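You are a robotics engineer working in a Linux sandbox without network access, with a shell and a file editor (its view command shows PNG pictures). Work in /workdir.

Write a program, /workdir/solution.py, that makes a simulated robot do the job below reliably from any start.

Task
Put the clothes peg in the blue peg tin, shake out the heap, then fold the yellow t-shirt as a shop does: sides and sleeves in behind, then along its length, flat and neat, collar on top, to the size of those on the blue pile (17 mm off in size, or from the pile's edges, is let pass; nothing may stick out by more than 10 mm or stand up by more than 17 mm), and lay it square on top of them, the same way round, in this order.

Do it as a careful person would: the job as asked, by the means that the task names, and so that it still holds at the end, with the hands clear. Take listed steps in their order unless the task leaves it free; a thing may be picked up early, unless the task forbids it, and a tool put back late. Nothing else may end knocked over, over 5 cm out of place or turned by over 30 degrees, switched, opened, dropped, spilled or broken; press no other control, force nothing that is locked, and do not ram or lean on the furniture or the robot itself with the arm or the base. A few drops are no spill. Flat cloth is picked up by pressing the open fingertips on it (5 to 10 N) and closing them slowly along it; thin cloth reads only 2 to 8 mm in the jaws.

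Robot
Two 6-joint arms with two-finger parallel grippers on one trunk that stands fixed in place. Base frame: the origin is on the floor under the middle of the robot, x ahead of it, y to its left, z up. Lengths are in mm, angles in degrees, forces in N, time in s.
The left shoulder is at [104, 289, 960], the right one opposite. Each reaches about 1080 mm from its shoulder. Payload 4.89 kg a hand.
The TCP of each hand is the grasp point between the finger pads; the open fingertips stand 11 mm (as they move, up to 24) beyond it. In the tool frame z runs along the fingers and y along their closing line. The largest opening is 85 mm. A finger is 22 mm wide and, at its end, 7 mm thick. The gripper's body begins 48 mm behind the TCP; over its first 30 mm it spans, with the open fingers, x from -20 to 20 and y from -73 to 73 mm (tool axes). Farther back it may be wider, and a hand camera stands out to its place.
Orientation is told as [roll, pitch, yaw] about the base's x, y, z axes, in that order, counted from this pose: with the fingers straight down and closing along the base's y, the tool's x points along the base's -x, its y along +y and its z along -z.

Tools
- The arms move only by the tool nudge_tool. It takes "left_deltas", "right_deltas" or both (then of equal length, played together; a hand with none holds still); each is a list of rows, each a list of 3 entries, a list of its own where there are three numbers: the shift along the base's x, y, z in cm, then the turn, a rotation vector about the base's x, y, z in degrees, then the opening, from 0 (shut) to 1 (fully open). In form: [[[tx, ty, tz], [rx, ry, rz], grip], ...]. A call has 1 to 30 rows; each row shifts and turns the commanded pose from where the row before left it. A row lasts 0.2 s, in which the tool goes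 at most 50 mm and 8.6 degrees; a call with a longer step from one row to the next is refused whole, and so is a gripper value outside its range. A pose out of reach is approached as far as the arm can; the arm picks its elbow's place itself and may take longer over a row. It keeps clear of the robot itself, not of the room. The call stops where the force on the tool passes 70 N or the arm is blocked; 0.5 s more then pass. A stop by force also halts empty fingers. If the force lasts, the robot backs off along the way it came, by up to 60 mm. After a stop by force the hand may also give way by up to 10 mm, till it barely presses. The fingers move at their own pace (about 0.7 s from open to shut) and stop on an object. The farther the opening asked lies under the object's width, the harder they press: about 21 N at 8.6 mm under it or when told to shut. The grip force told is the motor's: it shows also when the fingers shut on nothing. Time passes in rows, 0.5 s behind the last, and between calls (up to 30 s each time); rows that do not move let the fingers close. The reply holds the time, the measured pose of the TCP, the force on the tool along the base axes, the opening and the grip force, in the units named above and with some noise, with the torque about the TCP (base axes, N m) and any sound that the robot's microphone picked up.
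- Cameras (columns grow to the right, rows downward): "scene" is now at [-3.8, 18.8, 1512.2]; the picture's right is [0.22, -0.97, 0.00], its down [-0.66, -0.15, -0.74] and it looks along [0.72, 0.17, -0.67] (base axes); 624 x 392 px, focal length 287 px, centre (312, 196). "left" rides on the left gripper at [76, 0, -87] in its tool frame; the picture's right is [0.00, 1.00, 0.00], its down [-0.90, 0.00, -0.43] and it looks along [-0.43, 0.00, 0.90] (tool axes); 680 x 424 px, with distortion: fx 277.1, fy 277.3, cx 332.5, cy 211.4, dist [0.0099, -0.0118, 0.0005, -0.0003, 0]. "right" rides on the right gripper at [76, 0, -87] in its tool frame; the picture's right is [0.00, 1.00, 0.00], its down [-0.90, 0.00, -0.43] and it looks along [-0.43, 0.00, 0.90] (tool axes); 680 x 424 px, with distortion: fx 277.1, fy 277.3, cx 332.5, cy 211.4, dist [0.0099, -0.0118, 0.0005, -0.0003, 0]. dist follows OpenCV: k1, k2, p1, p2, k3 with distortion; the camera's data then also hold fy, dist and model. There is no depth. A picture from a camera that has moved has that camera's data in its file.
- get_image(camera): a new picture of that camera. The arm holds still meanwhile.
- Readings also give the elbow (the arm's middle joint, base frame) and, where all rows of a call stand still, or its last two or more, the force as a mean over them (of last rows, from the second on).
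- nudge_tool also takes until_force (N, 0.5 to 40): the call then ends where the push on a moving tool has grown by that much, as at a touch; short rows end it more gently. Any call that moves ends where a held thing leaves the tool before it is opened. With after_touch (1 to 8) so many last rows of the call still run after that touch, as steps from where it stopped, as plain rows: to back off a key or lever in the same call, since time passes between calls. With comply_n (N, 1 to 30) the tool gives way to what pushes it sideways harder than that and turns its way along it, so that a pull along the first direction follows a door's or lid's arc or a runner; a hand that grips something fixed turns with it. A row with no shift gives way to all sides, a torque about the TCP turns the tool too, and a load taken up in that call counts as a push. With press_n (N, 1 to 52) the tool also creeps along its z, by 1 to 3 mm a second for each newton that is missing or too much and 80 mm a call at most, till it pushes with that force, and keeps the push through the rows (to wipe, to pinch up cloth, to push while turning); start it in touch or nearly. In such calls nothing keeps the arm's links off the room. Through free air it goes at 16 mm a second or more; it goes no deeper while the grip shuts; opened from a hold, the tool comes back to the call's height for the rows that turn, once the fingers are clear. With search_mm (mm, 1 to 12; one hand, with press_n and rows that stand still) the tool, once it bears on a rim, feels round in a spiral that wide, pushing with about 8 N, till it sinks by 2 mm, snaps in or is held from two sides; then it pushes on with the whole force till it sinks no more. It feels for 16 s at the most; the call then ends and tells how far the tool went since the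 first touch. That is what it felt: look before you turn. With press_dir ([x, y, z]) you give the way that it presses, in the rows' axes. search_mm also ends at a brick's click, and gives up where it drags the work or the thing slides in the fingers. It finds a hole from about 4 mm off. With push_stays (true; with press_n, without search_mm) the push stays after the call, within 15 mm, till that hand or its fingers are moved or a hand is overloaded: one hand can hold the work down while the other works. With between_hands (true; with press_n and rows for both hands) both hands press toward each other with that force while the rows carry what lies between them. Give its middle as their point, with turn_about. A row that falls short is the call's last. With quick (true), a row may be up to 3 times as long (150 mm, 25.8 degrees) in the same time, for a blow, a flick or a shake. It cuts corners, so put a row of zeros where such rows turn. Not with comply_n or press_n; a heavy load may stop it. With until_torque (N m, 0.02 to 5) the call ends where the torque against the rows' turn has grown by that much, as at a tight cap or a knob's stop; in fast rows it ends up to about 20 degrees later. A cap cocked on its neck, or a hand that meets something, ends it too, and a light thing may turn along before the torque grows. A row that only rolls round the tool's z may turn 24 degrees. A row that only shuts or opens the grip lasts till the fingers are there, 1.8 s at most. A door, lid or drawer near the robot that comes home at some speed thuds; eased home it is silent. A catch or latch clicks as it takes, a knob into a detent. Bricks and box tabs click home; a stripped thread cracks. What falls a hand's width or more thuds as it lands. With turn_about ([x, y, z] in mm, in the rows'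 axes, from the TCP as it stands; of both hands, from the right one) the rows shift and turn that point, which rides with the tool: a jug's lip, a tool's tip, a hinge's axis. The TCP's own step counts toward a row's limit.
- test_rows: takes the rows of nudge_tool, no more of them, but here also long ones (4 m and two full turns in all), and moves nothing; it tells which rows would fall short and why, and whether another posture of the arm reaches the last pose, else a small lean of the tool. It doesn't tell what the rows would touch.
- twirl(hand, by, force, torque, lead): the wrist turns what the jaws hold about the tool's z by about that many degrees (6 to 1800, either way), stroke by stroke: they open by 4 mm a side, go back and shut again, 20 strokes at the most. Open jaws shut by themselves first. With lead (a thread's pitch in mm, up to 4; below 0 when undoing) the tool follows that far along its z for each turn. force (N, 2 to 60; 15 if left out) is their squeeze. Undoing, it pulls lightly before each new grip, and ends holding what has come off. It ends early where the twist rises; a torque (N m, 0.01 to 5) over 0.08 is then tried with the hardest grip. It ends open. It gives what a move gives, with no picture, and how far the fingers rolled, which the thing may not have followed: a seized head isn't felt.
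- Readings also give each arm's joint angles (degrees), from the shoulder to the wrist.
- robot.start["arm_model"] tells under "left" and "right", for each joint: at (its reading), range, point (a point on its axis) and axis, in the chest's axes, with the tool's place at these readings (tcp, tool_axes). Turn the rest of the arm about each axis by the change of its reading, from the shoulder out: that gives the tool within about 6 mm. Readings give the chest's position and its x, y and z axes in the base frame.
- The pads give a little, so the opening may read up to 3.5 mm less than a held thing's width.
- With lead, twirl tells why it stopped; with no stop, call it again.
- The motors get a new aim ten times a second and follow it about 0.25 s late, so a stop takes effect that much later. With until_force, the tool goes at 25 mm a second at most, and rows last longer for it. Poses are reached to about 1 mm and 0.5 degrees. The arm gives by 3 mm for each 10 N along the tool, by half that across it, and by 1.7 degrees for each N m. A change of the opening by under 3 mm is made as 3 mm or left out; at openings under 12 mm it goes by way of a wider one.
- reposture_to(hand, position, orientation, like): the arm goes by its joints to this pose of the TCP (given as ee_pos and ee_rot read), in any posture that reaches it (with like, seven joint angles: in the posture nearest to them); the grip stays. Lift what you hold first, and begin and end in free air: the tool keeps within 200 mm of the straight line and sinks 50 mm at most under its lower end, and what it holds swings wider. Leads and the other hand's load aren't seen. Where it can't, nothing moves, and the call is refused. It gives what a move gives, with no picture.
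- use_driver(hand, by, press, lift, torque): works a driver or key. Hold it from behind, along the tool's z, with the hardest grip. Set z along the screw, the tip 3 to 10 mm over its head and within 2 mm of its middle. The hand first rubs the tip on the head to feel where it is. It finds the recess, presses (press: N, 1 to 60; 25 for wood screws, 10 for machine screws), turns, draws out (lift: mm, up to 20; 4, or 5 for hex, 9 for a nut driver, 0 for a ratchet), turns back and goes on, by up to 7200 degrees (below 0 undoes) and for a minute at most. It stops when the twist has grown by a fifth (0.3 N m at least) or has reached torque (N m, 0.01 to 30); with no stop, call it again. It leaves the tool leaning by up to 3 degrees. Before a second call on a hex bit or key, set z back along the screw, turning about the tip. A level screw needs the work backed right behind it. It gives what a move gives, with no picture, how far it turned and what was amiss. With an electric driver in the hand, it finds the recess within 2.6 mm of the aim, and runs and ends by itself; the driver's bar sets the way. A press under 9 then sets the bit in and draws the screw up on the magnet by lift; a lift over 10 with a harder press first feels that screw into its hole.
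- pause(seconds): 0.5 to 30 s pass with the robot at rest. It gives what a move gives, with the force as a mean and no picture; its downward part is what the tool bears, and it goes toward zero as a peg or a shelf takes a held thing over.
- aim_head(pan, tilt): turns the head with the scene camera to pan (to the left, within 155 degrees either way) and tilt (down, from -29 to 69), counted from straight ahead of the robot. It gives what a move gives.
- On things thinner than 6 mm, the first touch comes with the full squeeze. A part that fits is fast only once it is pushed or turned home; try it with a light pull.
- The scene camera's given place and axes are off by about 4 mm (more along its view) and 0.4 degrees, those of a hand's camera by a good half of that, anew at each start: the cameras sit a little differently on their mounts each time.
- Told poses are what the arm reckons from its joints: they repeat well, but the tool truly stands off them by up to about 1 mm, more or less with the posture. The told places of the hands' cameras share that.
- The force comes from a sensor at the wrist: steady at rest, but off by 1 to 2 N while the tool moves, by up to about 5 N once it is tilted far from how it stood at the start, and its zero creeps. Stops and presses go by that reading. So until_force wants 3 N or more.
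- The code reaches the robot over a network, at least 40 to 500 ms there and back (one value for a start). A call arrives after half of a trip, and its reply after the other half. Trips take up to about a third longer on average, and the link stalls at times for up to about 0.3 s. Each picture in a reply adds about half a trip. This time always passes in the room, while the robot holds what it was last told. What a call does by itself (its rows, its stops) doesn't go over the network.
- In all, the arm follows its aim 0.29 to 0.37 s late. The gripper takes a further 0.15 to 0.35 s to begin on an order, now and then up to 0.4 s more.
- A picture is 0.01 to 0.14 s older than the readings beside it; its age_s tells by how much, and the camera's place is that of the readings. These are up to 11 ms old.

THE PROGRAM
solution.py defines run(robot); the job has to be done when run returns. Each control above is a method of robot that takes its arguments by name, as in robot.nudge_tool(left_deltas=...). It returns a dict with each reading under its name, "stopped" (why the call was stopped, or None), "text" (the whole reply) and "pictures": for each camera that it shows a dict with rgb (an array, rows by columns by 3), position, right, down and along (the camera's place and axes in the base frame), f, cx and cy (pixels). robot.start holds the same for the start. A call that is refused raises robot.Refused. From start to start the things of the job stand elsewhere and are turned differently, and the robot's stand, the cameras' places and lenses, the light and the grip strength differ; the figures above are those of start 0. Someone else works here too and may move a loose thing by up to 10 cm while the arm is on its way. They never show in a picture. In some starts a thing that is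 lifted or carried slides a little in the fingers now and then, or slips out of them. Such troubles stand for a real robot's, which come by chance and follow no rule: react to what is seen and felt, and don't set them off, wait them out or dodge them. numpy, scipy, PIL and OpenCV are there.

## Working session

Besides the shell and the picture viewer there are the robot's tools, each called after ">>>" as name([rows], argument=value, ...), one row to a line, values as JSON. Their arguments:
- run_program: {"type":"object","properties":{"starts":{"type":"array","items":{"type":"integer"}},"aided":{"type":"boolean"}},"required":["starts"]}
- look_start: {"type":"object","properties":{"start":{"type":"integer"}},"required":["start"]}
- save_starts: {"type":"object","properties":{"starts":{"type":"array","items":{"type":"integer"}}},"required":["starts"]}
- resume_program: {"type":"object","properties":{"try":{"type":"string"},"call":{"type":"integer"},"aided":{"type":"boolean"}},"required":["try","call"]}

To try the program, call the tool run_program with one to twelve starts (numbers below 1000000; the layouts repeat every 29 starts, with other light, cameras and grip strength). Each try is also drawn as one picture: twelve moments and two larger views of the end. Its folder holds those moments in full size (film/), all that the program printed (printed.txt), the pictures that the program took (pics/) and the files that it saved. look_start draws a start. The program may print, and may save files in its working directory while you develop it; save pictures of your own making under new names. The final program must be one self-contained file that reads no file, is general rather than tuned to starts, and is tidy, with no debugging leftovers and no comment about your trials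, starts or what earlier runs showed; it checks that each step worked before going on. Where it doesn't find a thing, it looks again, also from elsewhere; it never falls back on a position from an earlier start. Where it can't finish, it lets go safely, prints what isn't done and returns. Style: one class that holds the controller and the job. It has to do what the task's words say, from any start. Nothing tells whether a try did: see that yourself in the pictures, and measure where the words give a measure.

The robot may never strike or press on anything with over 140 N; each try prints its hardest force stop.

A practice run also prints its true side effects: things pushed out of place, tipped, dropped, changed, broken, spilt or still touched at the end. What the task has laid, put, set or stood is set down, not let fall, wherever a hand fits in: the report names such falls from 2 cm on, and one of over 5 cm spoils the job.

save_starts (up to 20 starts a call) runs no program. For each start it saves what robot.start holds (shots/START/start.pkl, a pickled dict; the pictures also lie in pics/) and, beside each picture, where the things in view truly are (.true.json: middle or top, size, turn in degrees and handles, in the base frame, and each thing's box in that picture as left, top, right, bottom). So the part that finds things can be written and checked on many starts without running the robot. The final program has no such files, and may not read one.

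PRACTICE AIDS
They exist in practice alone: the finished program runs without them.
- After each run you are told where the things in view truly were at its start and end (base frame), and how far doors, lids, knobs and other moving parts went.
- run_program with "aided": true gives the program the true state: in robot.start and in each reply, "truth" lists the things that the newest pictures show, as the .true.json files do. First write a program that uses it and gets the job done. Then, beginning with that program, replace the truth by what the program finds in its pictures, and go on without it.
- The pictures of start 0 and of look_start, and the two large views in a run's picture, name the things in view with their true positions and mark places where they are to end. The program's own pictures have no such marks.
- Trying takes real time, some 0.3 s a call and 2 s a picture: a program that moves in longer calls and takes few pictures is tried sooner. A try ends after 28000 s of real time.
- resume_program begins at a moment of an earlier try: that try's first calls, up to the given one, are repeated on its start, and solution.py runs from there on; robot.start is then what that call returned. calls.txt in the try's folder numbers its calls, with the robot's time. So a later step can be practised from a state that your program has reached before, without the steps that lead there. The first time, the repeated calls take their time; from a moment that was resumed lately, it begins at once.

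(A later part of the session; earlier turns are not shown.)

```bash
cd /workdir; sed -n 420,690p dev/src.py
```

```text
        for option in options:
            try:
                rows = self.plan({hand: [*before, *ways, *after] for hand, ways in option.items()}, 48.)
            except RuntimeError:
                continue
            return self.send(*rows)
        raise RuntimeError('the hands find no way to their places')

    # ------------------------------------------------------------------ looking

    def picture(self, camera):
        return self.robot.get_image(camera=camera)['pictures'][camera]

    def pictures_from(self, places):
        """Raise the hands, open, over places (x, y, height above the table) and take their pictures."""
        goals = {hand: dict(at=(x, y, self.table + height), yaw=0., lean=(-6., 0.), grip=1.)
                 for hand, (x, y, height) in places.items()}
        low = min(self.pose[hand][2] for hand in places) < self.table + 90
        self.travel(goals, before=[dict(by=25 * UP), dict(by=48 * UP)] if low else [])
        return [self.picture(hand) for hand in places]

    def look(self, left=(695, 310, 370), right=(660, 30, 370), height=4.):
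        """Maps of the shirt and of its print, from both hands' cameras."""
        cloth, motif, views = 0., 0., 0
        for picture in self.pictures_from({hand: place for hand, place in zip(HANDS, (left, right)) if place}):
            maps, seen = lay_on_map(picture, np.dstack(shirt_masks(picture)), self.table + height)
            cloth, motif, views = cloth + seen * maps[..., 0], motif + seen * maps[..., 1], views + seen
        cloth = largest(cloth > 0.55 * np.maximum(views, 1))
        if cloth.sum() * CELL ** 2 < 8000:
            raise RuntimeError('the shirt is not in view')
        return cloth, cloth & (motif > 0.5 * views)

    def tints(self, picture, height):
        """Maps of what is much bluer than the table, and of what is browner."""
        colours, seen = lay_on_map(picture, cv2.GaussianBlur(picture['rgb'], (0, 0), 0.6), height)
        on_table = seen & (np.abs(GRID[..., 1]) < 600) & (GRID[..., 0] > 620)
        red, green, blue = np.moveaxis((colours + 2) / (np.median(colours[on_table], 0) + 2), -1, 0)
        return seen & (blue > 1.45 * red), seen & (red > 1.17 * green) & (red > 1.3 * blue)

    @staticmethod
    def boxes(mask, widths, lengths):
        """The parts of a map whose rectangles have a width and a length in these ranges."""
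        labels, _ = ndimage.label(mask)
        parts = (labels == label for label in np.flatnonzero(np.bincount(labels.ravel()) > 60) if label)
        found = ((part, box_of(part)) for part in parts)
        return [(part, box) for part, box in found if widths[0] < box[1] < widths[1] and lengths[0] < box[2] < lengths[1]]

    # ------------------------------------------------------------------ the peg

    def see_peg_and_tin(self, picture):
        """The rectangles of the peg and of the tin, each None where the picture does not show it."""
        tins = self.boxes(self.tints(picture, self.table + 26)[0], (75, 120), (105, 150))
        tin = max(tins, key=lambda entry: entry[0].sum())[1] if tins else None
        brown = ndimage.binary_closing(self.tints(picture, self.table + 8)[1] & (GRID[..., 1] < 640), iterations=2)
        pegs = [box for _, box in self.boxes(brown, (9, 30), (56, 90))]
        peg = min(pegs, key=lambda box: abs(box[1] - 17) + abs(box[2] - 73)) if pegs else None
        return peg, tin

    def find_peg_and_tin(self):
        for place in ((860, 470, 260), (800, 400, 370), (700, 480, 300), (800, 250, 300)):
            peg, tin = self.see_peg_and_tin(self.pictures_from({'left': place})[0])
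            if peg is not None and tin is not None:
                return peg, tin
        raise RuntimeError('the peg or its tin is not in view')

    def stow_peg(self):
        """Set the peg down in the tin, until a look shows it there."""
        for _ in range(6):
            peg, tin = self.find_peg_and_tin()
            offset = np.abs(to_shirt(np.array([*tin[0], tin[3]]), peg[0]))
            if offset[0] < tin[1] / 2 - 8 and offset[1] < tin[2] / 2 - 8:
                return
            try:
                if self.take_peg(peg):
                    self.set_peg_down(tin)
            except RuntimeError:
                self.let_go()
        raise RuntimeError('the peg did not get into the tin')

    def take_peg(self, peg):
        for _ in range(3):
            yaw = wrap(2 * peg[3]) / 2
            self.move({'left': [dict(at=(*peg[0], self.table + 70), yaw=yaw, lean=0, grip=1.)]})
            before, peg = peg, self.see_peg_and_tin(self.picture('left'))[0]
            if peg is None:
                return False
            if np.linalg.norm(peg[0] - before[0]) < 12:
                break
        yaw += wrap(2 * (peg[3] - yaw)) / 2
        self.move({'left': [dict(at=(*peg[0], self.table + 45), yaw=yaw, grip=0.5), dict(by=-28 * UP)]})
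        if self.move({'left': [dict(by=-30 * UP)]}, step=4., until_force=4.) or self.pose['left'][2] > self.table + 5:
            return False
        self.move({'left': [dict(by=4.5 * UP), dict(grip=0.)]})
        if not 8 < self.opening('left') < 24:
            self.move({'left': [dict(grip=0.5)]})
            return False
        self.holding.add('left')
        return True

    def set_peg_down(self, tin):
        yaw = self.pose['left'][3]
        self.move({'left': [dict(by=70 * UP), dict(at=(*tin[0], self.table + 110), yaw=yaw + wrap(2 * (tin[3] - yaw)) / 2)]})
        self.move({'left': [dict(at=(*tin[0], self.table + 45))]})
        self.move({'left': [dict(by=-48 * UP)]}, step=4., until_force=4.)
        self.move({'left': [dict(by=2 * UP), dict(grip=0.38)]})

    # ------------------------------------------------------------------ the pile

    def find_pile(self):
        """The frame of the pile's top shirt, at its middle, with its width and length."""
        for place in ((790, -290, 330), (700, -200, 370), (700, -420, 370)):
            blue = self.tints(self.pictures_from({'right': place})[0], self.table + 36)[0]
            found = self.boxes(ndimage.binary_opening(blue, iterations=2), (160, 230), (200, 280))
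            if found:
                part, (middle, width, length, angle) = found[0]
                ends = [edge_along(part, middle, side * heading(angle), 160) for side in (1, -1)]
                self.pile = np.array([*middle, wrap(angle + 180 * (ends[1] < ends[0]))]), width, length
                return
        raise RuntimeError('the blue pile is not in view')

    # ------------------------------------------------------------------ pinching and carrying cloth

    def pinch_poses(self, hand, place, across, spin, strictness, lean):
        """Poses that put both fingertips on a place, with their costs; they should close along `across`."""
        swivel, tilt = (grid.ravel() for grid in np.meshgrid(np.arange(-180., 180., 15.), np.arange(-48., 49., 4.)))
        azimuth = angle_of(-self.homeward(hand, place))
        yaw = azimuth + wrap(across - 90 + swivel - azimuth)
        ahead = heading(yaw).T
        edge = -9 * np.clip(tilt / 6, -1, 1)
        poses = np.c_[place[:2] + (edge * np.cos(np.radians(tilt)))[:, None] * ahead,
                      place[2] + 9 * np.abs(np.sin(np.radians(tilt))), yaw, tilt[:, None] * ahead]
        centres, radii, spare = self.balls(hand, poses, self.PINCH_GRIP)
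        good = ((centres[:, 4:, 2] - radii[4:]).min(1) > place[2] + 18) & (spare > REACH_MARGIN + 3)
        good &= (np.abs(yaw - azimuth) < 150) & (np.abs(yaw + spin - azimuth) < 135)
        costs = (strictness * np.abs(wrap(2 * swivel)) / 2 + 0.6 * np.linalg.norm(poses[:, 4:] - lean, axis=1)
                 + 0.04 * np.abs(yaw - self.pose[hand][3]) + 0.04 * np.abs(yaw + spin - azimuth))
        order = [index for index in np.argsort(costs) if good[index]][:45]
        return poses[order], costs[order]

    def choose_pinch(self, places, across, spin=0., strictness=1., grip=PINCH_GRIP, lean=(0., 0.)):
        """The best poses for one hand or both at these places, or None."""
        found = {hand: self.pinch_poses(hand, np.asarray(places[hand], float), across, spin, strictness, lean) for hand in places}
        if any(len(found[hand][1]) == 0 or places[hand][0] < NEAR_EDGE for hand in places):
            return None
        if len(found) == 1:
            return {hand: poses[0] for hand, (poses, _) in found.items()}
        left, right = (index.ravel() for index in np.indices([len(found[hand][1]) for hand in HANDS]))
        pairs = {'left': found['left'][0][left], 'right': found['right'][0][right]}
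        gaps = self.clearance(pairs, dict.fromkeys(HANDS, grip))
        costs = found['left'][1][left] + found['right'][1][right] + np.maximum(30 - gaps, 0) + 1e4 * (gaps < 16)
        best = np.argmin(costs)
        return {hand: pairs[hand][best] for hand in HANDS} if costs[best] < 1e4 else None

    def pinch(self, poses, grip=PINCH_GRIP):
        """Press the open fingertips on the cloth and close them along it."""
        if poses is None:
            raise RuntimeError('the cloth is out of reach')
        self.travel({hand: dict(at=pose[:3] + 55 * UP, yaw=pose[3], lean=pose[4:], grip=grip) for hand, pose in poses.items()},
                    after=[dict(by=-40 * UP), dict(by=-10 * UP), dict(by=(2.6 - 16 * grip) * UP)])
        self.move({hand: [{}, {}, dict(grip=0.)] for hand in poses}, press_n=7., press_dir=[0., 0., -1.])
        if any(self.opening(hand) < 0.8 for hand in poses):
            raise RuntimeError('a pinch caught no cloth')
        self.holding |= set(poses)

    def held_line(self):
        """The middle between the hands, the direction from the right to the left one and their distance."""
        left, right = (self.pose[hand][:3] for hand in HANDS)
        return (left + right) / 2, 90 + wrap(angle_of(left - right) - 90), float(np.linalg.norm(left - right))

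    def carry(self, stations, step=48., release=None):
        """Take what both hands hold through stations of middle, direction, distance and lean, turning the hands along."""
        middle, start, distance = self.held_line()
        state = np.array([*middle, start, distance])
        ways = {hand: [] for hand in HANDS}
        for middle, angle, distance, lean in stations:
            goal = np.array([*middle, angle, distance])
            for state in np.linspace(state, goal, 2 + int(abs(goal[3] - state[3]) / 16.1))[1:]:
                for hand in HANDS:
                    place = state[:3] + np.append(SIDE[hand] * state[4] / 2 * heading(state[3]), 0)
                    ways[hand].append(dict(at=place, yaw=self.pose[hand][3] + state[3] - start, lean=lean))
        for hand in HANDS if release else ():
            ways[hand].append(dict(grip=release))
        self.move(ways, step)

    def lay_down(self, end, way, angle, distance, length, drag):
        """Lay the hanging cloth on the table, drawing it along `way` until the hands are at `end`."""
        run = length + drag
        profile = ((run, length + 25), (run, length + 5), (run - 35, length - 20), (0.45 * run, 0.5 * length), (25, 42), (0, 20))
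        self.carry([((*(end - back * heading(way)), self.table + up), angle, distance, 10.) for back, up in profile], 36., 0.45)

    def grasp_for(self, places, across, angle, strictness):
        """Pinches at two places from which the hands can turn on until their line is at an angle; None if there are none."""
        start = 90 + wrap(angle_of(places['left'] - places['right']) - 90)
        return self.choose_pinch({hand: (*places[hand], self.table + 1) for hand in HANDS}, across, angle - start, strictness)

    def hang(self, length):
        """Lift the shirt by both hands' pinches until it hangs, and shake it; gives the hands' distance."""
        middle, start, distance = self.held_line()
        self.carry([(middle + 60 * UP, start, distance - 10, 15.),
                    ((790, 140, self.table + length + 45), np.clip(start, 55, 110), distance - 22, length / 10)])
        distance = self.pull_taut(4) - 6
        self.flick(HANDS, [(0, -3, 0), (0, -30, 90), (0, 0, 0), (0, 30, -120), (0, 0, 30), (0, 0, 0), (0, 0, 0)])
        return distance

    def print_faces_head(self):
        """Whether the head sees the print on the shirt that hangs from both hands."""
        picture = self.picture('scene')
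        middle, angle, _ = self.held_line()
        corners = [middle + (*(out * heading(angle)), -down) for out in (-90, 90) for down in (20, 330)]
        columns, rows = (np.round(index).astype(int) for index in project(picture, corners))
        return shirt_masks(picture)[1][rows.min():rows.max(), columns.min():columns.max()].sum() > 15

    def lay_out(self, places, across, length, strictness, swap):
        """Shake the shirt by two places at one end, and lay it along the table's edge, face up.

        The left hand takes the left or farther place. Swapping the hands turns the shirt end for end.
        """
        places = sorted(places, key=lambda place: -place @ (0.6, 1))
        poses = swap and self.grasp_for(dict(zip(HANDS, places[::-1])), across, 0., strictness)
        self.pinch(poses or self.grasp_for(dict(zip(HANDS, places)), across, 0., strictness))
        distance = self.hang(length)
        side = -1 if self.print_faces_head() else 1
        self.lay_down(np.array([795., 180 + side * (length - 195)]), 90. * side, 0., distance, length, 20.)

    def pull_taut(self, steps):
        """Part the hands until the cloth between them pulls; gives their distance."""
        way = np.append(heading(self.held_line()[1]), 0)
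        slack = (self.force('right') - self.force('left')) @ way / 2
        for _ in range(steps):
            self.move({hand: [dict(by=6 * SIDE[hand] * way)] for hand in HANDS})
            if (self.force('right') - self.force('left')) @ way / 2 - slack > 1.2:
                break
        return self.held_line()[2]

    def let_go(self):
        """Lower whatever the hands still hold onto the table, and open them."""
        self.holding.clear()
        holders = [hand for hand in HANDS if self.grip[hand] == 0 and self.opening(hand) >= 0.8 and self.pose[hand][2] > self.table + 60]
        if len(holders) == 2:
            self.lay_down(np.array([660., 160.]), 180., 90., min(self.held_line()[2], 440.) - 10, 320., 0.)
        elif holders:
            hand = holders[0]
            self.move({OTHER[hand]: [dict(grip=0.5)]})
            self.pictures_from({OTHER[hand]: (620, 130 + 330 * SIDE[OTHER[hand]], 330)})
            self.move({hand: [dict(at=(900, 130, max(self.pose[hand][2], self.table + 400)), yaw=0., lean=40),
                              dict(at=(680, 130, self.table + 30), lean=15)]})
        self.move({hand: [dict(grip=max(self.grip[hand], 0.5))] for hand in HANDS})

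    # ------------------------------------------------------------------ shaking out

    def loose_end(self, cloth):
        """The place on the end that sticks out farthest from the heap, and the way that it points."""
        depth = -signed_distance(cloth)
        core = depth > min(45., 0.7 * depth.max())
        beyond = signed_distance(core) * cloth * (GRID[..., 0] > NEAR_EDGE + 12)
        end = GRID[np.unravel_index(np.argmax(beyond), beyond.shape)]
        place = within_corner(cloth, end)
        return place, angle_of(end - place)

    def sideways(self, hand, lean=80.):
        """The hand pointing ahead and inward, nearly level, with its fingers side by side."""
        yaw = -45. * SIDE[hand]
        return dict(yaw=yaw, lean=-lean * heading(yaw))

    def waiting(self, hand):
        return dict(at=self.HANG + (-203, 213 * SIDE[hand], -414), grip=1., **self.sideways(hand))

    def lowest_point(self, hand):
        """The lowest end of the hanging shirt, from its outlines in the head's and this hand's pictures."""
        ranges = [np.arange(low, high, 6.) for low, high in zip(self.HANG[:2] - 150, self.HANG[:2] + (190, 150))]
        voxels = np.stack(np.meshgrid(*ranges, np.arange(self.table + 60, self.HANG[2] - 120, 6.)), -1).reshape(-1, 3)
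```

```bash
cd /workdir; sed -n 690,940p dev/src.py
```

```text
        voxels = np.stack(np.meshgrid(*ranges, np.arange(self.table + 60, self.HANG[2] - 120, 6.)), -1).reshape(-1, 3)
        for picture in (self.picture('scene'), self.picture(hand)):
            mask = shirt_masks(picture)[0]
            column, row = (np.round(index).astype(int) for index in project(picture, voxels))
            inside = (column >= 0) & (column < mask.shape[1]) & (row >= 0) & (row < mask.shape[0])
            voxels = voxels[inside][mask[row[inside], column[inside]]]
        if len(voxels) < 30:
            raise RuntimeError('the shirt does not hang from the hand')
        bottom = np.sort(voxels[:, 2])[2]
        low = voxels[voxels[:, 2] < bottom + 8]
        seed = low[np.argmin(np.linalg.norm(low - np.median(low, 0), axis=1))]
        near = voxels[(voxels[:, 2] < bottom + 26) & (np.linalg.norm(voxels[:, :2] - seed[:2], axis=1) < 35)]
        return np.array([*near[:, :2].mean(0), max(bottom, self.table + 160)])

    def bite_lowest(self, hand):
        """Take the lowest end of the shirt that the other hand holds up; tells whether it is held."""
        ahead = tool_axes(self.pose[hand])[0, :, 2]
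        self.move({hand: [dict(at=self.lowest_point(hand) + 10 * UP - 86 * ahead)]})
        bite = self.lowest_point(hand) + 18 * UP + 27 * ahead
        self.move({hand: [dict(at=bite - 70 * ahead), dict(at=bite), dict(grip=0.)]}, step=35.)
        if self.opening(hand) < 0.8:
            self.move({hand: [dict(by=-90 * ahead, grip=1.), self.waiting(hand)]})
            return False
        self.holding.add(hand)
        return True

    def shake_out(self, cloth):
        """Lift the heap by an end, take the end that hangs lowest, shake the shirt between them and lay it down."""
        place, across = self.loose_end(cloth)
        holder = 'left' if place[1] > 60 else 'right'
        self.move({OTHER[holder]: [self.waiting(OTHER[holder])]})
        self.pinch(self.choose_pinch({holder: (*place, self.table + 2)}, across, strictness=0.2))
        self.move({holder: [dict(by=130 * UP), dict(at=self.HANG, **self.sideways(holder))]})
        for turn in range(5):
            taker = OTHER[holder]
            self.flick([holder], [(0, 0, 90), (0, 0, -90)] * 2 + [(0, 0, 0)] * 3)
            if not self.bite_lowest(taker):
                continue
            if self.held_line()[2] > 385 - 15 * turn:
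                break
            self.move({holder: [dict(grip=1.)]})
            rest = self.waiting(holder)
            self.move({holder: [dict(at=(*rest['at'][:2], self.HANG[2])), rest], taker: [dict(by=150 * UP), dict(at=self.HANG)]})
            holder = taker
        else:
            raise RuntimeError('no two far ends of the shirt were caught')
        middle, _, distance = self.held_line()
        centre_y = max(115., self.pile[0][1] + 395)
        ways = {hand: [] for hand in HANDS}
        for share in (1 / 3, 2 / 3, 1.):
            centre = middle + share * ((850, centre_y, self.table + 345) - middle)
            arm = distance / 2 * np.array([0, *heading(90 * (1 - share) * SIDE[holder])])
            for hand in HANDS:
                ways[hand].append(dict(at=centre + SIDE[hand] * arm, **self.sideways(hand, 80 - 35 * share)))
        self.move(ways)
        distance = self.pull_taut(6) - 20
        self.flick(HANDS, [(0, -10, 0)] + [(70, 0, 0), (-70, 0, 0), (-70, 0, 0), (70, 0, 0)] * 2 + [(0, 0, 0)] * 3
                   + [(0, -50, 100), (0, 0, 0), (0, 50, -140), (0, -50, 140), (0, 0, 0), (0, 50, -140), (0, 0, 40), (0, 0, 0)])
        self.lay_down(np.array([650., centre_y]), 180., 90., distance, 300., 10.)

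    def lay_by_shoulders(self, cloth, frame, face_up):
        """Lay the shirt out from a hold at its shoulders, which frees the hem."""
        insides = to_table(frame, [(125, 72), (-125, 72)])
        places = [inside + (max(edge_along(cloth, inside, heading(frame[2]), 50), 20) - 22) * heading(frame[2]) for inside in insides]
        self.lay_out(places, frame[2], 360., 0.3, not face_up and abs(wrap(frame[2] + 90)) < 30)

    def lay_by_hem(self, cloth, corners, face_up):
        """Lay the shirt out from a hold at its hem, which frees the collar."""
        along = angle_of(corners[1] - corners[0])
        self.lay_out([within_corner(cloth, corner) for corner in corners], along + 90, 390., 0.15, face_up and abs(along) < 30)

    def flat_frame(self, cloth, motif, corners):
        """The frame of the shirt if it lies spread along the table's edge, face up; else None."""
        if corners is None or motif.sum() * CELL ** 2 < 1100:
            return None
        middle = GRID[largest(motif)].mean(0)
        angle = angle_of(middle - corners.mean(0))
        guess = np.array([*to_table(np.array([*middle, angle]), -PRINT), angle])
        frame, score = refine_frame(signed_distance(cloth), guess, SHOULDER_WEIGHTS)
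        hem = np.abs(to_shirt(frame, corners))
        flat = score > 0.62 and (np.abs(hem - HEM) < (30, 24)).all() and (np.abs(to_shirt(frame, middle) - PRINT) < 16).all()
        return frame if flat and abs(wrap(frame[2] + 90)) < 25 else None

    def spread(self):
        """Get the shirt to lie flat and face up along the table's edge; gives its frame and its hem's corners."""
        self.robot.aim_head(pan=5, tilt=28)
        for _ in range(20):
            try:
                tried = self.tried
                cloth, motif = self.look() if tried else self.look(left=(830, 250, 300), right=(790, -130, 300))
                face_up = motif.sum() * CELL ** 2 > 900
                corners, misfit = find_hem(cloth)
                frame = self.flat_frame(cloth, motif, corners)
                if frame is not None and misfit < 6.5:
                    return frame, corners
                frame, score = find_frame(cloth, COLLAR_WEIGHTS)
                choices = ['hem'] * (misfit < 6.5) + ['shoulders'] * (score > 0.595) + ['hem'] * (misfit < 13)
                end_for_end = face_up and misfit < 6.5 and abs(angle_of(corners[1] - corners[0])) < 30
                again = end_for_end or len(set(choices)) == 1
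                step = next((step for step in choices if tried and tried[-2:] != [step] * 2 and (again or tried[-1] != step)), 'ends')
                tried.append(step)
                if step == 'hem':
                    self.lay_by_hem(cloth, corners, face_up)
                elif step == 'shoulders':
                    self.lay_by_shoulders(cloth, frame, face_up)
                else:
                    self.shake_out(cloth)
            except RuntimeError:
                self.let_go()
        raise RuntimeError('the shirt did not come to lie flat')

    # ------------------------------------------------------------------ folding

    def withdraw(self, grip):
        """Open both hands a little and draw them out of the cloth along their fingers."""
        backs = {hand: -tool_axes(self.pose[hand])[0, :, 2] for hand in HANDS}
        self.move({hand: [dict(grip=grip)] for hand in HANDS})
        self.move({hand: [dict(by=25 * backs[hand]), dict(by=35 * backs[hand] + 20 * UP)] for hand in HANDS}, step=20.)

    def fold_first_side(self, frame, corners):
        """Lift the shirt by its near fold line and lay it face down, collar to the robot, so that this side falls on its back."""
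        far, near = corners
        along = unit(far - near)
        places = {'left': near + (HEM[0] - WIDTH / 2 - 13) * along + 20 * heading(frame[2]), 'right': to_table(frame, (-WIDTH / 2 - 13, 50))}
        self.pinch(self.grasp_for(places, angle_of(along), 0., 1.), 0.52)
        distance = self.hang(335.)
        end = np.array([self.edge + 38 - OVERHANG + distance / 2, -45.])
        profile = ((360, 355), (360, 337), (312, 304), (155, 165), (22, 34), (0, 14))
        self.carry([((*(end + (0, back)), self.table + up), 0., distance, 0.) for back, up in profile], 32.)
        self.snap()
        self.move({hand: [dict(grip=0.25), dict(by=(0, -10, 20)), dict(by=(0, -10, 30))] for hand in HANDS})

    def snap(self):
        pass

    def side_edge(self, cloth, frame, side, stations):
        """Where the cloth ends on one side of its middle line, at places along it."""
        return np.array([side * edge_along(cloth, to_table(frame, (0, v)), side * heading(frame[2] + 90), 300) for v in stations])

    def end_edge(self, cloth, frame, end, stations):
        """Where the cloth ends toward the collar (-1) or away from it (1), at places across it."""
        return np.array([150 + end * edge_along(cloth, to_table(frame, (u, 150)), -end * heading(frame[2]), 330) for u in stations])

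    def strip_frame(self, cloth, sides):
        """The frame of the face-down shirt from its hem and from those of its sides that are folded."""
        frame = np.array([self.edge - OVERHANG, GRID[cloth][:, 1].min() + 100, 180.])
        stations = np.arange(90., 381., 15.)
        middles = np.mean([self.side_edge(cloth, frame, side, stations) - side * WIDTH / 2 for side in sides], 0)
        slope, offset = np.polyfit(stations, middles, 1)
        frame = np.array([*to_table(frame, (offset, 0)), frame[2] - np.degrees(np.arctan(slope))])
        return np.array([*to_table(frame, (0, np.median(self.end_edge(cloth, frame, 1, range(-70, 71, 20))) - HEM[1])), frame[2]])

    def fold_second_side(self, cloth):
        """Take the cuff and the hem's corner of the side that still lies open, and turn it onto the back."""
        frame = self.strip_frame(cloth, [1])
        uv = to_shirt(frame, GRID[cloth]) * (-1, 1)
        tip = uv[np.argmax(uv @ (1, -0.1))]
        corner = uv[np.argmax(uv @ (1, 1) * (uv[:, 1] > 330))]
        held = {'left': corner + (-14, -15), 'right': tip + (-26, 20)}
        self.pinch(self.choose_pinch({hand: (*to_table(frame, held[hand] * (-1, 1)), self.table + 1) for hand in HANDS}, frame[2] + 90, strictness=0.5))
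        ways = {hand: [] for hand in HANDS}
        for hand, (u, v) in held.items():
            line = WIDTH / 2 + 10
            radius = u - line
            for angle in (25, 55, 90, 125, 155, 180):
                out, rise = heading(angle)
                reach = radius - (0 if out > 0 else 16)
                height = max(0.8 * radius * rise, 15. if hand == 'left' else 24.)
                ways[hand].append(dict(at=(*to_table(frame, (-line - reach * out, v)), self.table + height)))
        self.move(ways, step=24.)
        self.snap()
        self.move({hand: [dict(grip=0.25), dict(by=(0, -12, 4)), dict(by=(0, -14, 8)), dict(by=(0, -10, 30))] for hand in HANDS})

    def fold_length(self, cloth):
        """Grip the shoulders where they overhang the table, draw the strip nearer, and turn the collar over onto the hem."""
        frame = self.strip_frame(cloth, [1, -1])
        ahead, angle = -heading(frame[2]), wrap(frame[2] - 90)
        depth = (self.edge - 8 - frame[0]) / ahead[0]
        sides = [self.side_edge(cloth, frame, side, [depth + 20, depth + 35]).mean() for side in (1, -1)]
        middle, distance = to_table(frame, (np.mean(sides), depth)), sides[0] - sides[1] - 36
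        goals = {hand: dict(at=(*(middle + SIDE[hand] * distance / 2 * heading(angle) - 70 * ahead), self.table - 12),
                            yaw=angle - 90 - 90 * SIDE[hand], lean=-72 * ahead, grip=0.9) for hand in HANDS}
        self.travel({hand: {**goal, 'by': 130 * UP} for hand, goal in goals.items()}, after=[dict(by=-130 * UP)])
        self.snap()
        self.move({hand: [dict(by=(*(70 * ahead), 0))] for hand in HANDS}, step=20.)
        self.snap()
        self.move({hand: [dict(by=10 * UP, grip=0.3), dict(by=7 * UP), dict(grip=0.)] for hand in HANDS})
        self.snap()
        if any(self.opening(hand) < 0.8 for hand in HANDS):
            raise RuntimeError('a grip caught no cloth')
        self.holding |= set(HANDS)
        radius = LENGTH - depth
        fold = middle + 45 * ahead
        path = [(-90, 25, 55), (-radius + 35, 60, 40), (-0.55 * radius, 0.7 * radius, 38), (0, 0.85 * radius, 25),
                (0.5 * radius, 0.62 * radius, 10), (radius - 40, 60, -5), (radius - 12, 26, -10)]
        self.carry([((*(fold + out * ahead), self.table + up), angle, distance, -lean * ahead) for out, up, lean in path[:4]], 26.)
        self.snap()
        self.carry([((*(fold + out * ahead), self.table + up), angle, distance, -lean * ahead) for out, up, lean in path[4:]], 26.)
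        self.snap()
        self.move({hand: [dict(grip=0.3), dict(by=(*(20 * ahead), 10)), dict(by=(*(45 * ahead), 8)), dict(by=30 * UP)] for hand in HANDS}, step=16.)

    def packet_frame(self, cloth):
        """The frame of the folded shirt, level with its collar, with its widths along it and its length."""
        middle = GRID[cloth].mean(0)
        frame = np.array([middle[0] + 110, middle[1], 0.])
        stations = np.arange(50., 191., 14.)
        edges = np.array([self.side_edge(cloth, frame, side, stations) for side in (1, -1)])
        slope, offset = np.polyfit(stations, edges.mean(0), 1)
        frame = np.array([*to_table(frame, (offset, 0)), frame[2] - np.degrees(np.arctan(slope))])
        top, bottom = np.percentile(to_shirt(frame, GRID[cloth])[:, 1], [0.05, 99.8])
        return np.array([*to_table(frame, (0, top)), frame[2]]), edges[0] - edges[1], bottom - top

    # ------------------------------------------------------------------ onto the pile

    def lay_on_pile(self, cloth):
        """Pinch all layers at both sides below the shoulders, and lay the packet on the pile."""
        frame, _, length = self.packet_frame(cloth)
        pile, top, v = self.pile[0], self.table + 42, 66.
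        places = {hand: to_table(frame, (self.side_edge(cloth, frame, SIDE[hand], [v])[0] - 12 * SIDE[hand], v)) for hand in HANDS}
        self.pinch(self.choose_pinch({hand: (*places[hand], self.table + 3) for hand in HANDS}, frame[2] + 90, wrap(pile[2] - frame[2]), grip=0.5), 0.5)
        self.snap()
        middle, start, distance = self.held_line()
        ahead, angle, hanging = heading(pile[2]), pile[2] + 90, length - v
        back = -heading(frame[2])
        self.carry([(middle + (*(out * back), up), start, distance, 10 * back) for out, up in ((8, 30), (0.7 * hanging, hanging), (hanging, hanging + 70))], 24.)
        self.snap()
        end = pile[:2] + (length / 2 - v) * ahead
        profile = ((hanging + 6, hanging + 25, 30), (hanging + 6, hanging + 2, 30), (0.5 * hanging, 0.55 * hanging, 35), (12, 52, 40), (-2, 30, 40), (0, 16, 40))
        self.carry([((*(end - out * ahead), top + up), angle, distance, -lean * ahead) for out, up, lean in profile[:2]], 30.)
        self.snap()
        self.carry([((*(end - out * ahead), top + up), angle, distance, -lean * ahead) for out, up, lean in profile[2:]], 20.)
        self.snap()
        self.move({hand: [dict(grip=0.4), dict(by=(*(12 * SIDE[hand] * heading(angle)), 15)), dict(by=40 * UP)] for hand in HANDS})

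    def look_at_strip(self):
        return self.look(left=(780, 220, 330), right=(680, 0, 330), height=6.)[0]

    def run(self):
        self.stow_peg()
        self.find_pile()
        self.fold_first_side(*self.spread())
        self.fold_second_side(self.look_at_strip())
        self.fold_length(self.look_at_strip())
        self.lay_on_pile(self.look(left=(720, 190, 250), right=(700, -50, 250), height=14.)[0])
        self.look(left=(700, 100, 370), right=(self.pile[0][0] - 10, self.pile[0][1], 300), height=54.)


def run(robot):
    ShirtFolder(robot).run()
```

```bash
cd /workdir; cat dev/tail.py dev/build.py dev/variant.py dev/xb.py dev/x3.py dev/x6.py dev/lg.sh; cat dev/mock.py; cat dev/t15.py; cat dev/util.py dev/looks.py dev/seq.py dev/dry.py
```

```text
# ---------------------------------------------------------------- development only
import re, time, pickle, traceback
STARTS = __STARTS__
def say(*a):
    with open('log.txt', 'a') as f: print(*a, file=f)
def short(v):
    if isinstance(v, np.ndarray): return np.round(v, 1).tolist() if v.size < 12 else '#'
    if isinstance(v, dict): return {k: short(x) for k, x in v.items()} if 'rgb' not in v else 'pic'
    if isinstance(v, (list, tuple)): return [short(x) for x in v]
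    if isinstance(v, (float, np.floating)): return round(float(v), 2)
    return v
def traced(f):
    def g(*a, **k):
        r = f(*a, **k); say('   ', f.__name__, '->', short(r)); return r
    return g
find_frame = traced(find_frame); find_hem = traced(find_hem)
class Spy:
    def __init__(self, robot): self._r = robot; self.n = 0; self.t0 = time.time(); self.shirt = None; self.t = 0
    def __getattr__(self, k):
        f = getattr(self._r, k)
        if k in ('start', 'Refused'): return f
        def g(**kw):
            r = f(**kw); self.n += 1
            for t in r.get('truth') or []:
                if k == 'get_image' and kw['camera'] != 'scene' and t['name'] == 'yellow t-shirt' and t != self.shirt and t['top_z'] < 900:
                    self.shirt = t; say('    TRUTH', self.n, kw, {a: b for a, b in t.items() if a not in ('name', 'box', 'centre')})
            if k == 'nudge_tool':
                self.t = r['time_s']
                note = ' | '.join(l for l in r['text'].split('\n') if not re.match(r'(time_s|left_|right_|chest|head|left joints|right joints)', l))
                say(f"n={self.n} t={r['time_s']:.1f} real={time.time()-self.t0:.0f} rows={[len(v) for a, v in kw.items() if 'deltas' in a]} {[a for a in kw if 'deltas' not in a]} stop={r['stopped']}",
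                    *[f"{h[0].upper()} {r[h+'_ee_pos']} F{r[h+'_wrist_force']} o={r[h+'_opening']}" for h in HANDS], note[:200])
            return r
        return g
class Dev(ShirtFolder):
    limit = 300
    def send(self, poses, grips, **k):
        if self.robot.t > self.limit: raise TimeoutError
        gap = self.clearance({**self.pose, **poses}, {h: max(grips.get(h, [self.grip[h]])) for h in HANDS}).min()
        if gap < 11: say('    GAP', round(gap))
        try: return super().send(poses, grips, **k)
        finally:
            for h in poses:
                e = np.linalg.norm(self.measured(h, 0)[:3] - poses[h][-1][:3])
                if e > 6 and not k: say('    LAG', h, round(e))
    def snap(self):
        for c in self.snaps: self.picture(c)
    snaps = ('scene',)
    def pictures_from(self, places):
        self.pics = super().pictures_from(places); return self.pics
    def look(self, *a, **k):
        r = super().look(*a, **k)
        ims = [lay_on_map(p, p['rgb'], self.table + k.get('height', 4.)) for p in self.pics]
        im = np.where((ims[0][1] & ((GRID[..., 1] > 170) | ~ims[-1][1]))[..., None], ims[0][0], ims[-1][0])
        np.savez_compressed(f'look_{self.robot.n:03d}.npz', cloth=r[0], motif=r[1], im=im.astype(np.uint8), stage=self.stage)
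        return r
def staged(name):
    f = getattr(ShirtFolder, name)
    def g(self, *a, **k):
        self.stage = name; say('==', name, short(a), short(k))
        try: return f(self, *a, **k)
        except RuntimeError as e:
            say('   ERROR', name, e)
            if name != 'shake_out' and ('cut short' in str(e) or 'place is out' in str(e)) and 'held thing' not in str(e): raise ValueError(str(e))
            raise
    setattr(Dev, name, g)
for n in __STAGES__: staged(n)
for n in __TRACED__: setattr(Dev, n, traced(getattr(ShirtFolder, n)))
def run(robot):
    d = Dev(Spy(robot)); d.stage = ''
    s = STARTS.get(tuple(round(x) for x in robot.start['left_ee_pos']), -1)
    __VARIANT__
    try: d.run()
    except Exception as e:
        say(traceback.format_exc()); print('FAILED', d.stage, repr(e)[:90])
    say('pile', short(d.pile))
import sys, pickle, glob, re
starts = {tuple(round(x) for x in pickle.load(open(f, 'rb'))['left_ee_pos']): int(f.split('/')[1]) for f in glob.glob('shots/*/start.pkl')}
src = open('dev/src.py').read(); t = open('dev/tail.py').read()
has = lambda ns: repr([n for n in ns.split() if f'def {n}(' in src])
t = t.replace('__STARTS__', repr(starts)).replace('__VARIANT__', open('dev/variant.py').read().strip().replace('\n', '\n    '))
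t = t.replace('__STAGES__', has('stow_peg take_peg set_peg_down find_pile shake_out lay_by_shoulders lay_by_hem fold_first_side fold_second_side fold_length push_pile lay_on_pile let_go pull_sleeves fold_hem adjust pat_flat'))
t = t.replace('__TRACED__', has('see_peg_and_tin choose_pinch loose_end lowest_point flat_frame packet_frame print_faces_head strip_frame'))
open('solution.py', 'w').write(src + t)
say('start', s)
# build an experiment for resume_program: src + tail + dev/NAME.py (defines exp(d))
import sys, subprocess
subprocess.run([sys.executable, 'dev/build.py'], check=True)
s = open('solution.py').read()
s += '''
class Start(dict):
    pass
def run(robot):
    spy = Spy(robot)
    st = dict(robot.start)
    st.setdefault('chest position', [0, 0, 960.])
    st.setdefault('arm_model', {'left': {'point': [np.array([60., 420, 0])]}, 'right': {'point': [np.array([60., -420, 0])]}})
    spy.start = st
    d = Dev(spy); d.stage = 'exp'; d.limit = 1e9
    for h in HANDS:
        if d.opening(h) < 9: d.grip[h] = 0.
    try: exp(d)
    except Exception as e:
        say(traceback.format_exc()); print('FAILED', d.stage, repr(e)[:200])
''' + open(f'dev/{sys.argv[1]}.py').read()
open('solution.py', 'w').write(s)
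compile(s, 'solution.py', 'exec')
def exp(d):
    d.snaps = ('scene', 'left', 'right')
    d.pile = np.array([768., -245, 25]), 189., 229.
    d.tried = ['ends', 'hem']
    d.fold_first_side(*d.spread())
    d.fold_second_side(d.look_at_strip())
    d.fold_length(d.look_at_strip())
    d.lay_on_pile(d.look(left=(720, 190, 250), right=(700, -50, 250), height=14.)[0])
    d.look(left=(700, 100, 370), right=(d.pile[0][0] - 10, d.pile[0][1], 300), height=54.)
def exp(d):
    import json
    d.find_pile()
    p = d.pile[0]; out = []
    for height, lean in ((250, 10.), (330, 6.)):
        yaw = p[2]; a = heading(yaw)
        pose = np.array([0, 0, 0, yaw, *(-lean * a)])
        off = tool_axes(pose)[0] @ (76, 0, -111)
        d.move({'right': [dict(at=np.array([*p[:2], d.table + 42 + height]) - off, yaw=yaw, lean=-lean * a)]})
        d.move({'right': [{}]})
        r = d.robot.get_image(camera='right')
        out.append([t for t in r['truth'] if 'folded' in t['name']])
    json.dump(dict(truth=out, first=p.tolist()), open('pile.json', 'w'))
#!/bin/bash
grep -v "^  File\|^    [a-z~^]*[.~^( ]*[~^]\|^    try\|^    return\|^    raise\|^    self\.\|^    if \|^    d\.\|^$" runs/$1*/log.txt | sed 's/ real=[0-9]*//; s/ stop=None//; s/ \[\] / /' | cut -c1-${2:-330}
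import sys, os, pickle, time
sys.path.insert(0, '/workdir'); os.makedirs('/tmp/m', exist_ok=True)
import numpy as np, cv2
import solution as S
from solution import *
os.chdir('/tmp/m')
def clip(poly, n, c):
    out = []
    for a, b in zip(poly, np.roll(poly, -1, 0)):
        da, db = a @ n - c, b @ n - c
        if da <= 0: out.append(a)
        if da * db < 0: out.append(a + (b - a) * da / (da - db))
    return np.array(out)
def fold(polys, n, c):
    n = np.array(n, float); out = []
    for p in polys:
        a, b = clip(p, n, c), clip(p, -n, -c)
        if len(a): out.append(a)
        if len(b): out.append(b - 2 * (b @ n - c)[:, None] * n)
    return out
def rect(c, w, l, a): return to_table(np.array([*c, a]), np.array([(-w, -l), (w, -l), (w, l), (-w, l)]) / 2)
class Fake:
    class Refused(Exception): pass
    def __init__(s, start, pile):
        s.start = pickle.load(open(f'/workdir/shots/{start}/start.pkl', 'rb')); s.r = dict(s.start); s.t = 0
        s.R = {h: Rotation.from_euler('xyz', s.r[h + '_ee_rot'], degrees=True).as_matrix() @ DOWN for h in HANDS}
        s.P = {h: np.array(s.r[h + '_ee_pos']) for h in HANDS}; s.g = {h: 1 for h in HANDS}
        s.peg = (np.array([850., 420]), -30); s.pile = pile; s.inpeg = False
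        s.frame = np.array([810., 40, 0]); s.polys = [np.array([(-70, -70), (70, -80), (90, -20), (150, -20), (150, 30), (70, 70), (-70, 70.)])]; s.front = False; s.hangprint = True
        s.F = ShirtFolder(s)
    def aim_head(s, **k): return s.r
    def nudge_tool(s, **k):
        s.r = dict(s.r); s.r['stopped'] = None; s.r['text'] = ''
        for h in HANDS:
            rows = k.get(h + '_deltas', [])
            assert len(rows) <= 30
            for d, rv, g in rows:
                m = 3 if k.get('quick') else 1
                assert np.linalg.norm(d) <= 5 * m and np.linalg.norm(rv) <= 8.6 * m and 0 <= g <= 1, (d, rv, g)
                s.P[h] = s.P[h] + 10 * np.array(d); s.R[h] = Rotation.from_rotvec(rv, degrees=True).as_matrix() @ s.R[h]
                tip = s.P[h] + 24 * s.R[h][:, 2]
                if g == 0 and s.g[h] > 0 and np.linalg.norm(tip[:2] - s.peg[0]) < 10 and tip[2] < 750 and s.peg[0][1] < 500: s.inpeg = True
                if g > 0 and s.inpeg: s.inpeg = False; s.peg = (tip[:2], 0)
                s.g[h] = g
                if 'until_force' in k and tip[2] < 739: s.r['stopped'] = 'touch'; break
                assert tip[2] > 737 or tip[0] < 597, tip
                s.r[h + '_ee_pos'] = s.P[h].tolist(); s.r[h + '_ee_rot'] = Rotation.from_matrix(s.R[h] @ DOWN).as_euler('xyz', degrees=True).tolist()
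                s.F.reading = s.r; sp = s.F.balls(h, s.F.measured(h, 0), 0)[2][0]
                if sp < 8: print('SPARE', h, round(sp), np.round(tip), list(k))
            s.r[h + '_ee_pos'] = np.round(s.P[h], 1).tolist(); s.r[h + '_ee_rot'] = Rotation.from_matrix(s.R[h] @ DOWN).as_euler('xyz', degrees=True).tolist()
            s.r[h + '_opening'] = 85 * s.g[h] or (15 if s.inpeg else 3)
        s.t += 0.9 + 0.2 * max(len(v) for a, v in k.items() if 'deltas' in a); s.r['time_s'] = s.t
        return s.r
    def get_image(s, camera):
        p = dict(s.start['pictures'][camera]); s.t += .4
        if camera != 'scene':
            R = s.R[camera]; p.update(position=s.P[camera] + R @ [76, 0, -87], right=R @ [0, 1, 0], down=R @ unit([-.9, 0, -.43]), along=R @ unit([-.43, 0, .9]))
        else: p.update(right=np.array([0, -1., 0]), down=np.array([-.47, 0, -.883]), along=np.array([.883, 0, -.47]))
        im = np.zeros_like(p['rgb']); im[:] = (165, 168, 140)
        def draw(P, z, c):
            P = np.c_[P, np.full(len(P), z)] if z else P
            cv2.fillPoly(im, [np.round(np.c_[project(p, P)] * 16).astype(np.int32)], c, shift=4)
        draw(rect((920, 540), 90, 120, 0), 766, (60, 92, 130)); draw(rect(s.peg[0], 16, 72, s.peg[1]), 748, (170, 120, 60))
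        draw(to_table(s.pile, np.array([(-94, -105), (-50, -114), (0, -98), (50, -114), (94, -105), (94, 114), (-94, 114)])), 778, (75, 125, 150))
        up = [h for h in HANDS if s.g[h] == 0 and s.P[h][2] > 950]
        if len(up) == 1:
            for a in (0, 60, 120): draw(s.P[up[0]] + np.array([(0, 0, 0), (*(50 * heading(a)), -300), (0, 0, -425), (*(-50 * heading(a)), -300)]), 0, (220, 170, 60))
        elif len(up) == 2:
            m = (s.P['left'] + s.P['right']) / 2
            draw(m + np.array([(0, 160, 0), (0, -160, 0), (0, -160, -400), (0, 160, -400)]), 0, (220, 170, 60))
            if s.hangprint: draw(m + np.array([(0, 40, -90), (0, -40, -90), (0, -40, -120), (0, 40, -120)]), 0, (60, 110, 50))
        else:
            for q in s.polys: draw(to_table(s.frame, q), 744, (220, 170, 60))
            if s.front: draw(to_table(s.frame, rect((6, 137), 27, 89, 0)), 744, (60, 110, 50))
        p['rgb'] = im
        return {'pictures': {camera: p}}
SEGS = []
def trial(start, pile, mirror, kind):
    f = Fake(start, np.array(pile, float))
    class M(Dev):
        limit = 900
        def send(s, poses, grips, **k):
            n = len(next(iter(poses.values())))
            SEGS.append((s.stage, {h: np.round(poses[h] if h in poses else np.tile(s.pose[h], (n, 1)), 1).tolist() for h in HANDS}, {h: max(grips.get(h, [s.grip[h]])) for h in HANDS}))
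            return super().send(poses, grips, **k)
        def shake_out(s, *a):
            super().shake_out(*a)
            if kind == 2: f.polys = fold([OUTLINE], (0, -1), -125); f.frame = np.array([500., 180, 180]); f.front = False; return
            n = unit([-309 * mirror, -405]) * -1; f.polys = fold([OUTLINE], n, n @ (251 * mirror, 113))
            f.frame = np.array([870., max(115, pile[1] + 395) + 125 * mirror, 37.3 * mirror])
        def lay_by_shoulders(s, *a):
            f.hangprint = mirror > 0
            super().lay_by_shoulders(*a); m, ang, _ = s.held_line(); c = 90 * np.sign(m[1] - 180)
            f.frame = np.array([*(m[:2] + 55 * heading(c)), c]); f.polys = [OUTLINE]; f.front = True
            if kind == 1: f.polys = fold([OUTLINE], (0, -1), -60); f.front = False
        def lay_by_hem(s, *a):
            f.hangprint = mirror < 0
            super().lay_by_hem(*a); m, ang, _ = s.held_line(); c = -90 * np.sign(m[1] - 180)
            f.front = True
            f.frame = np.array([*(m[:2] + 400 * heading(c)), c]); f.polys = [OUTLINE]
        def fold_first_side(s, *a):
            super().fold_first_side(*a); f.front = False; f.frame = np.array([544., 82, 180]); f.polys = fold([OUTLINE], (1, 0), 94.5)
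        def fold_second_side(s, *a):
            super().fold_second_side(*a); f.polys = fold(f.polys, (-1, 0), 94.5)
        def fold_length(s, *a):
            super().fold_length(*a); f.polys = fold(f.polys, (0, 1), 229); f.frame = np.array([855., 82, 0]); f.front = True
        def hang(s, *a):
            s.swapped = s.pose['left'][0] < s.pose['right'][0] - 200
            if s.swapped: f.hangprint = not f.hangprint
            return super().hang(*a)
    say('######', start, pile, mirror, kind)
    d = M(Spy(f)); d.stage = ''; t = time.process_time()
    try: d.run()
    except Exception as e: say(traceback.format_exc()); print('FAILED', d.stage, repr(e))
    print(start, 'sim', round(f.t), 'calls', d.robot.n, 'cpu', round(time.process_time() - t, 1))
if __name__ == '__main__':
    open('log.txt', 'w')
    for a in [(0, (826, -380, -22), 1, 0), (1, (737, -239, 2), -1, 1), (2, (860, -340, 22), -1, 2), (3, (824, -218, -15), 1, 1)]: trial(*a)
    pickle.dump(SEGS, open('/tmp/m/segs.pkl', 'wb'))
import sys, json, glob, pickle; sys.path.insert(0,'dev')
from src import *
from util import *
for run in sorted(glob.glob('runs/013_start*') + glob.glob('runs/012_start*')):
    for f in sorted(glob.glob(run + '/pics/*right.png')):
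        p = load(f)
        if abs(p['position'][0] - 573) < 15 and p['position'][2] > 1180 and abs(p['position'][1] - 30) < 20:
            colours, seen = lay_on_map(p, p['rgb'], 740.)
            on = seen & (GRID[..., 0] > 660)
            unlike = np.abs(np.log((colours + 8) / (np.median(colours[on], 0) + 8))).sum(-1)
            band = (np.abs(GRID[0, :, 1] + 60) < 300)
            prof = np.median(unlike[:80, band], 1)
            step = (prof[:-2] - prof[2:]) * seen[:78, band].all(1)
            i = np.argmax(step); w = step[i-2:i+3].clip(0)
            halves = [np.argmax((lambda q: (q[:-2] - q[2:]) * seen[:78, band].all(1))(np.median(unlike[:80, np.abs(GRID[0,:,1] - c) < 80], 1))) * 2 + 502 for c in (-280, 380)]
            print(run, round(float(GRID[i-1:i+4, 0, 0] @ w / w.sum()), 1), step[i].round(2), halves); break
import json, glob, numpy as np, cv2
from PIL import Image
def load(f):
    p = {k: (np.array(v) if isinstance(v, list) else v) for k, v in json.load(open(f[:-4] + '.json')).items()}
    p['rgb'] = np.array(Image.open(f).convert('RGB')); p['file'] = f
    return p
def save(a, f='dev/v.png'): Image.fromarray(np.ascontiguousarray(a)).save(f)
def grid(ims, cols):
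    h = max(i.shape[0] for i in ims); w = max(i.shape[1] for i in ims)
    S = np.zeros((h * ((len(ims) + cols - 1) // cols), w * cols, 3), np.uint8)
    for k, i in enumerate(ims): S[h * (k // cols):h * (k // cols) + i.shape[0], w * (k % cols):w * (k % cols) + i.shape[1]] = i
    return S
def label(a, t):
    a = np.ascontiguousarray(a); cv2.putText(a, str(t), (3, 14), cv2.FONT_HERSHEY_SIMPLEX, 0.5, (0, 0, 0), 3); cv2.putText(a, str(t), (3, 14), cv2.FONT_HERSHEY_SIMPLEX, 0.5, (0, 255, 255), 1); return a
import sys,re; sys.path.insert(0,'/workdir')
exec(open('dev/util.py').read())
run=sys.argv[1]; starts=sys.argv[2].split(','); first=int(sys.argv[3]) if len(sys.argv)>3 else 1; sc=float(sys.argv[4]) if len(sys.argv)>4 else .8; cols=int(sys.argv[5]) if len(sys.argv)>5 else 7
rows=[]
for s in starts:
    last=None
    for f in sorted(glob.glob(f'runs/{run}_start{s}/look_*.npz'))[first:]:
        z=np.load(f); im=z['im'].astype(np.float32); im=np.clip(im*min(2.2,200/np.median(im[z['cloth']][:,0])),0,255).astype(np.uint8); im[~z['cloth']]//=2
        same=last is not None and (last^z['cloth']).sum()<150; last=z['cloth']
        if same: continue
        im=cv2.resize(im[20:310,240:580][::-1,::-1],None,fx=sc,fy=sc,interpolation=cv2.INTER_AREA)
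        rows.append(label(im,f"{s} {f[-7:-4]} {str(z['stage']).replace('lay_by_','').replace('fold_','')[:8]}"))
save(grid(rows,cols))
import re,glob,sys,numpy as np
for f in sorted(glob.glob(f'runs/{sys.argv[1]}_start*/log.txt'),key=lambda f:int(re.search(r'start(\d+)',f)[1])):
    out=[]; t=0
    for l in open(f):
        m=re.match(r'n=(\d+) t=([\d.]+)',l)
        if m: n,t=m[1],float(m[2])
        if l.startswith('== ') and not re.search('peg|find_pile|let_go',l): out.append('| %s@%d'%(l.split()[1].replace('lay_by_','').replace('shake_out','SO'),t))
        if 'ERROR' in l: out.append('ERR(%s)'%' '.join(l.split()[2:])[:42])
        m=re.match(r'n=(\d+) .*rows=\[(\d+)\] \[\] stop=\w+ L (\[.*?\]) F\[.*?\] o=([\d.]+) R (\[.*?\]) F\[.*?\] o=([\d.]+)',l)
        if m and float(m[4])<12 and float(m[6])<12: out.append('L%d'%(np.linalg.norm(np.subtract(eval(m[3]),eval(m[5])))))
    print(re.search(r'start(\d+)',f)[1],' '.join(out)[:520])
# python dev/dry.py stage1,stage2 : test_rows over the mock's recorded paths (run on any start)
import pickle, sys, subprocess
segs = pickle.load(open('/tmp/m/segs.pkl', 'rb')); seen = set(); keep = []
for s in segs:
    if s[0] in sys.argv[1].split(',') and repr(s) not in seen and len(s[1]['left']) > 3: seen.add(repr(s)); keep.append(s)
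print(len(keep), 'segments')
open('dev/xdry.py', 'w').write('SEGS = ' + repr(keep) + '''
def exp(d):
    R = d.robot._r; bad = 0
    d.travel({'left': dict(at=(700, 300, 950), yaw=0., lean=(0., 0.), grip=.3), 'right': dict(at=(700, -150, 950), yaw=0., lean=(0., 0.), grip=.3)})
    for stage, P, G in SEGS:
        for a in range(0, len(P['left']), 27):
            rows = {}
            for h in HANDS:
                seg = np.array(P[h][a:a + 28])
                sh, tu = d.steps(np.vstack([d.pose[h], (d.pose[h] + seg[0]) / 2, seg]))
                rows[h + '_deltas'] = [[(s / 10).tolist(), t.tolist(), float(G[h])] for s, t in zip(sh, tu)]
            try: t = R.test_rows(**rows)['text']
            except R.Refused as e: t = 'refused ' + str(e)
            if 'every row' not in t:
                bad += 1; m = re.search(r'\\(row (\\d+)', t); i = min(len(P['left']) - 1, a + max(0, int(m[1]) - 2)) if m else 0
                print(stage, t[:170].replace('\\n', ' '), P['left'][i], P['right'][i])
    print('bad', bad)
''')
subprocess.run([sys.executable, 'dev/xb.py', 'xdry'])
```

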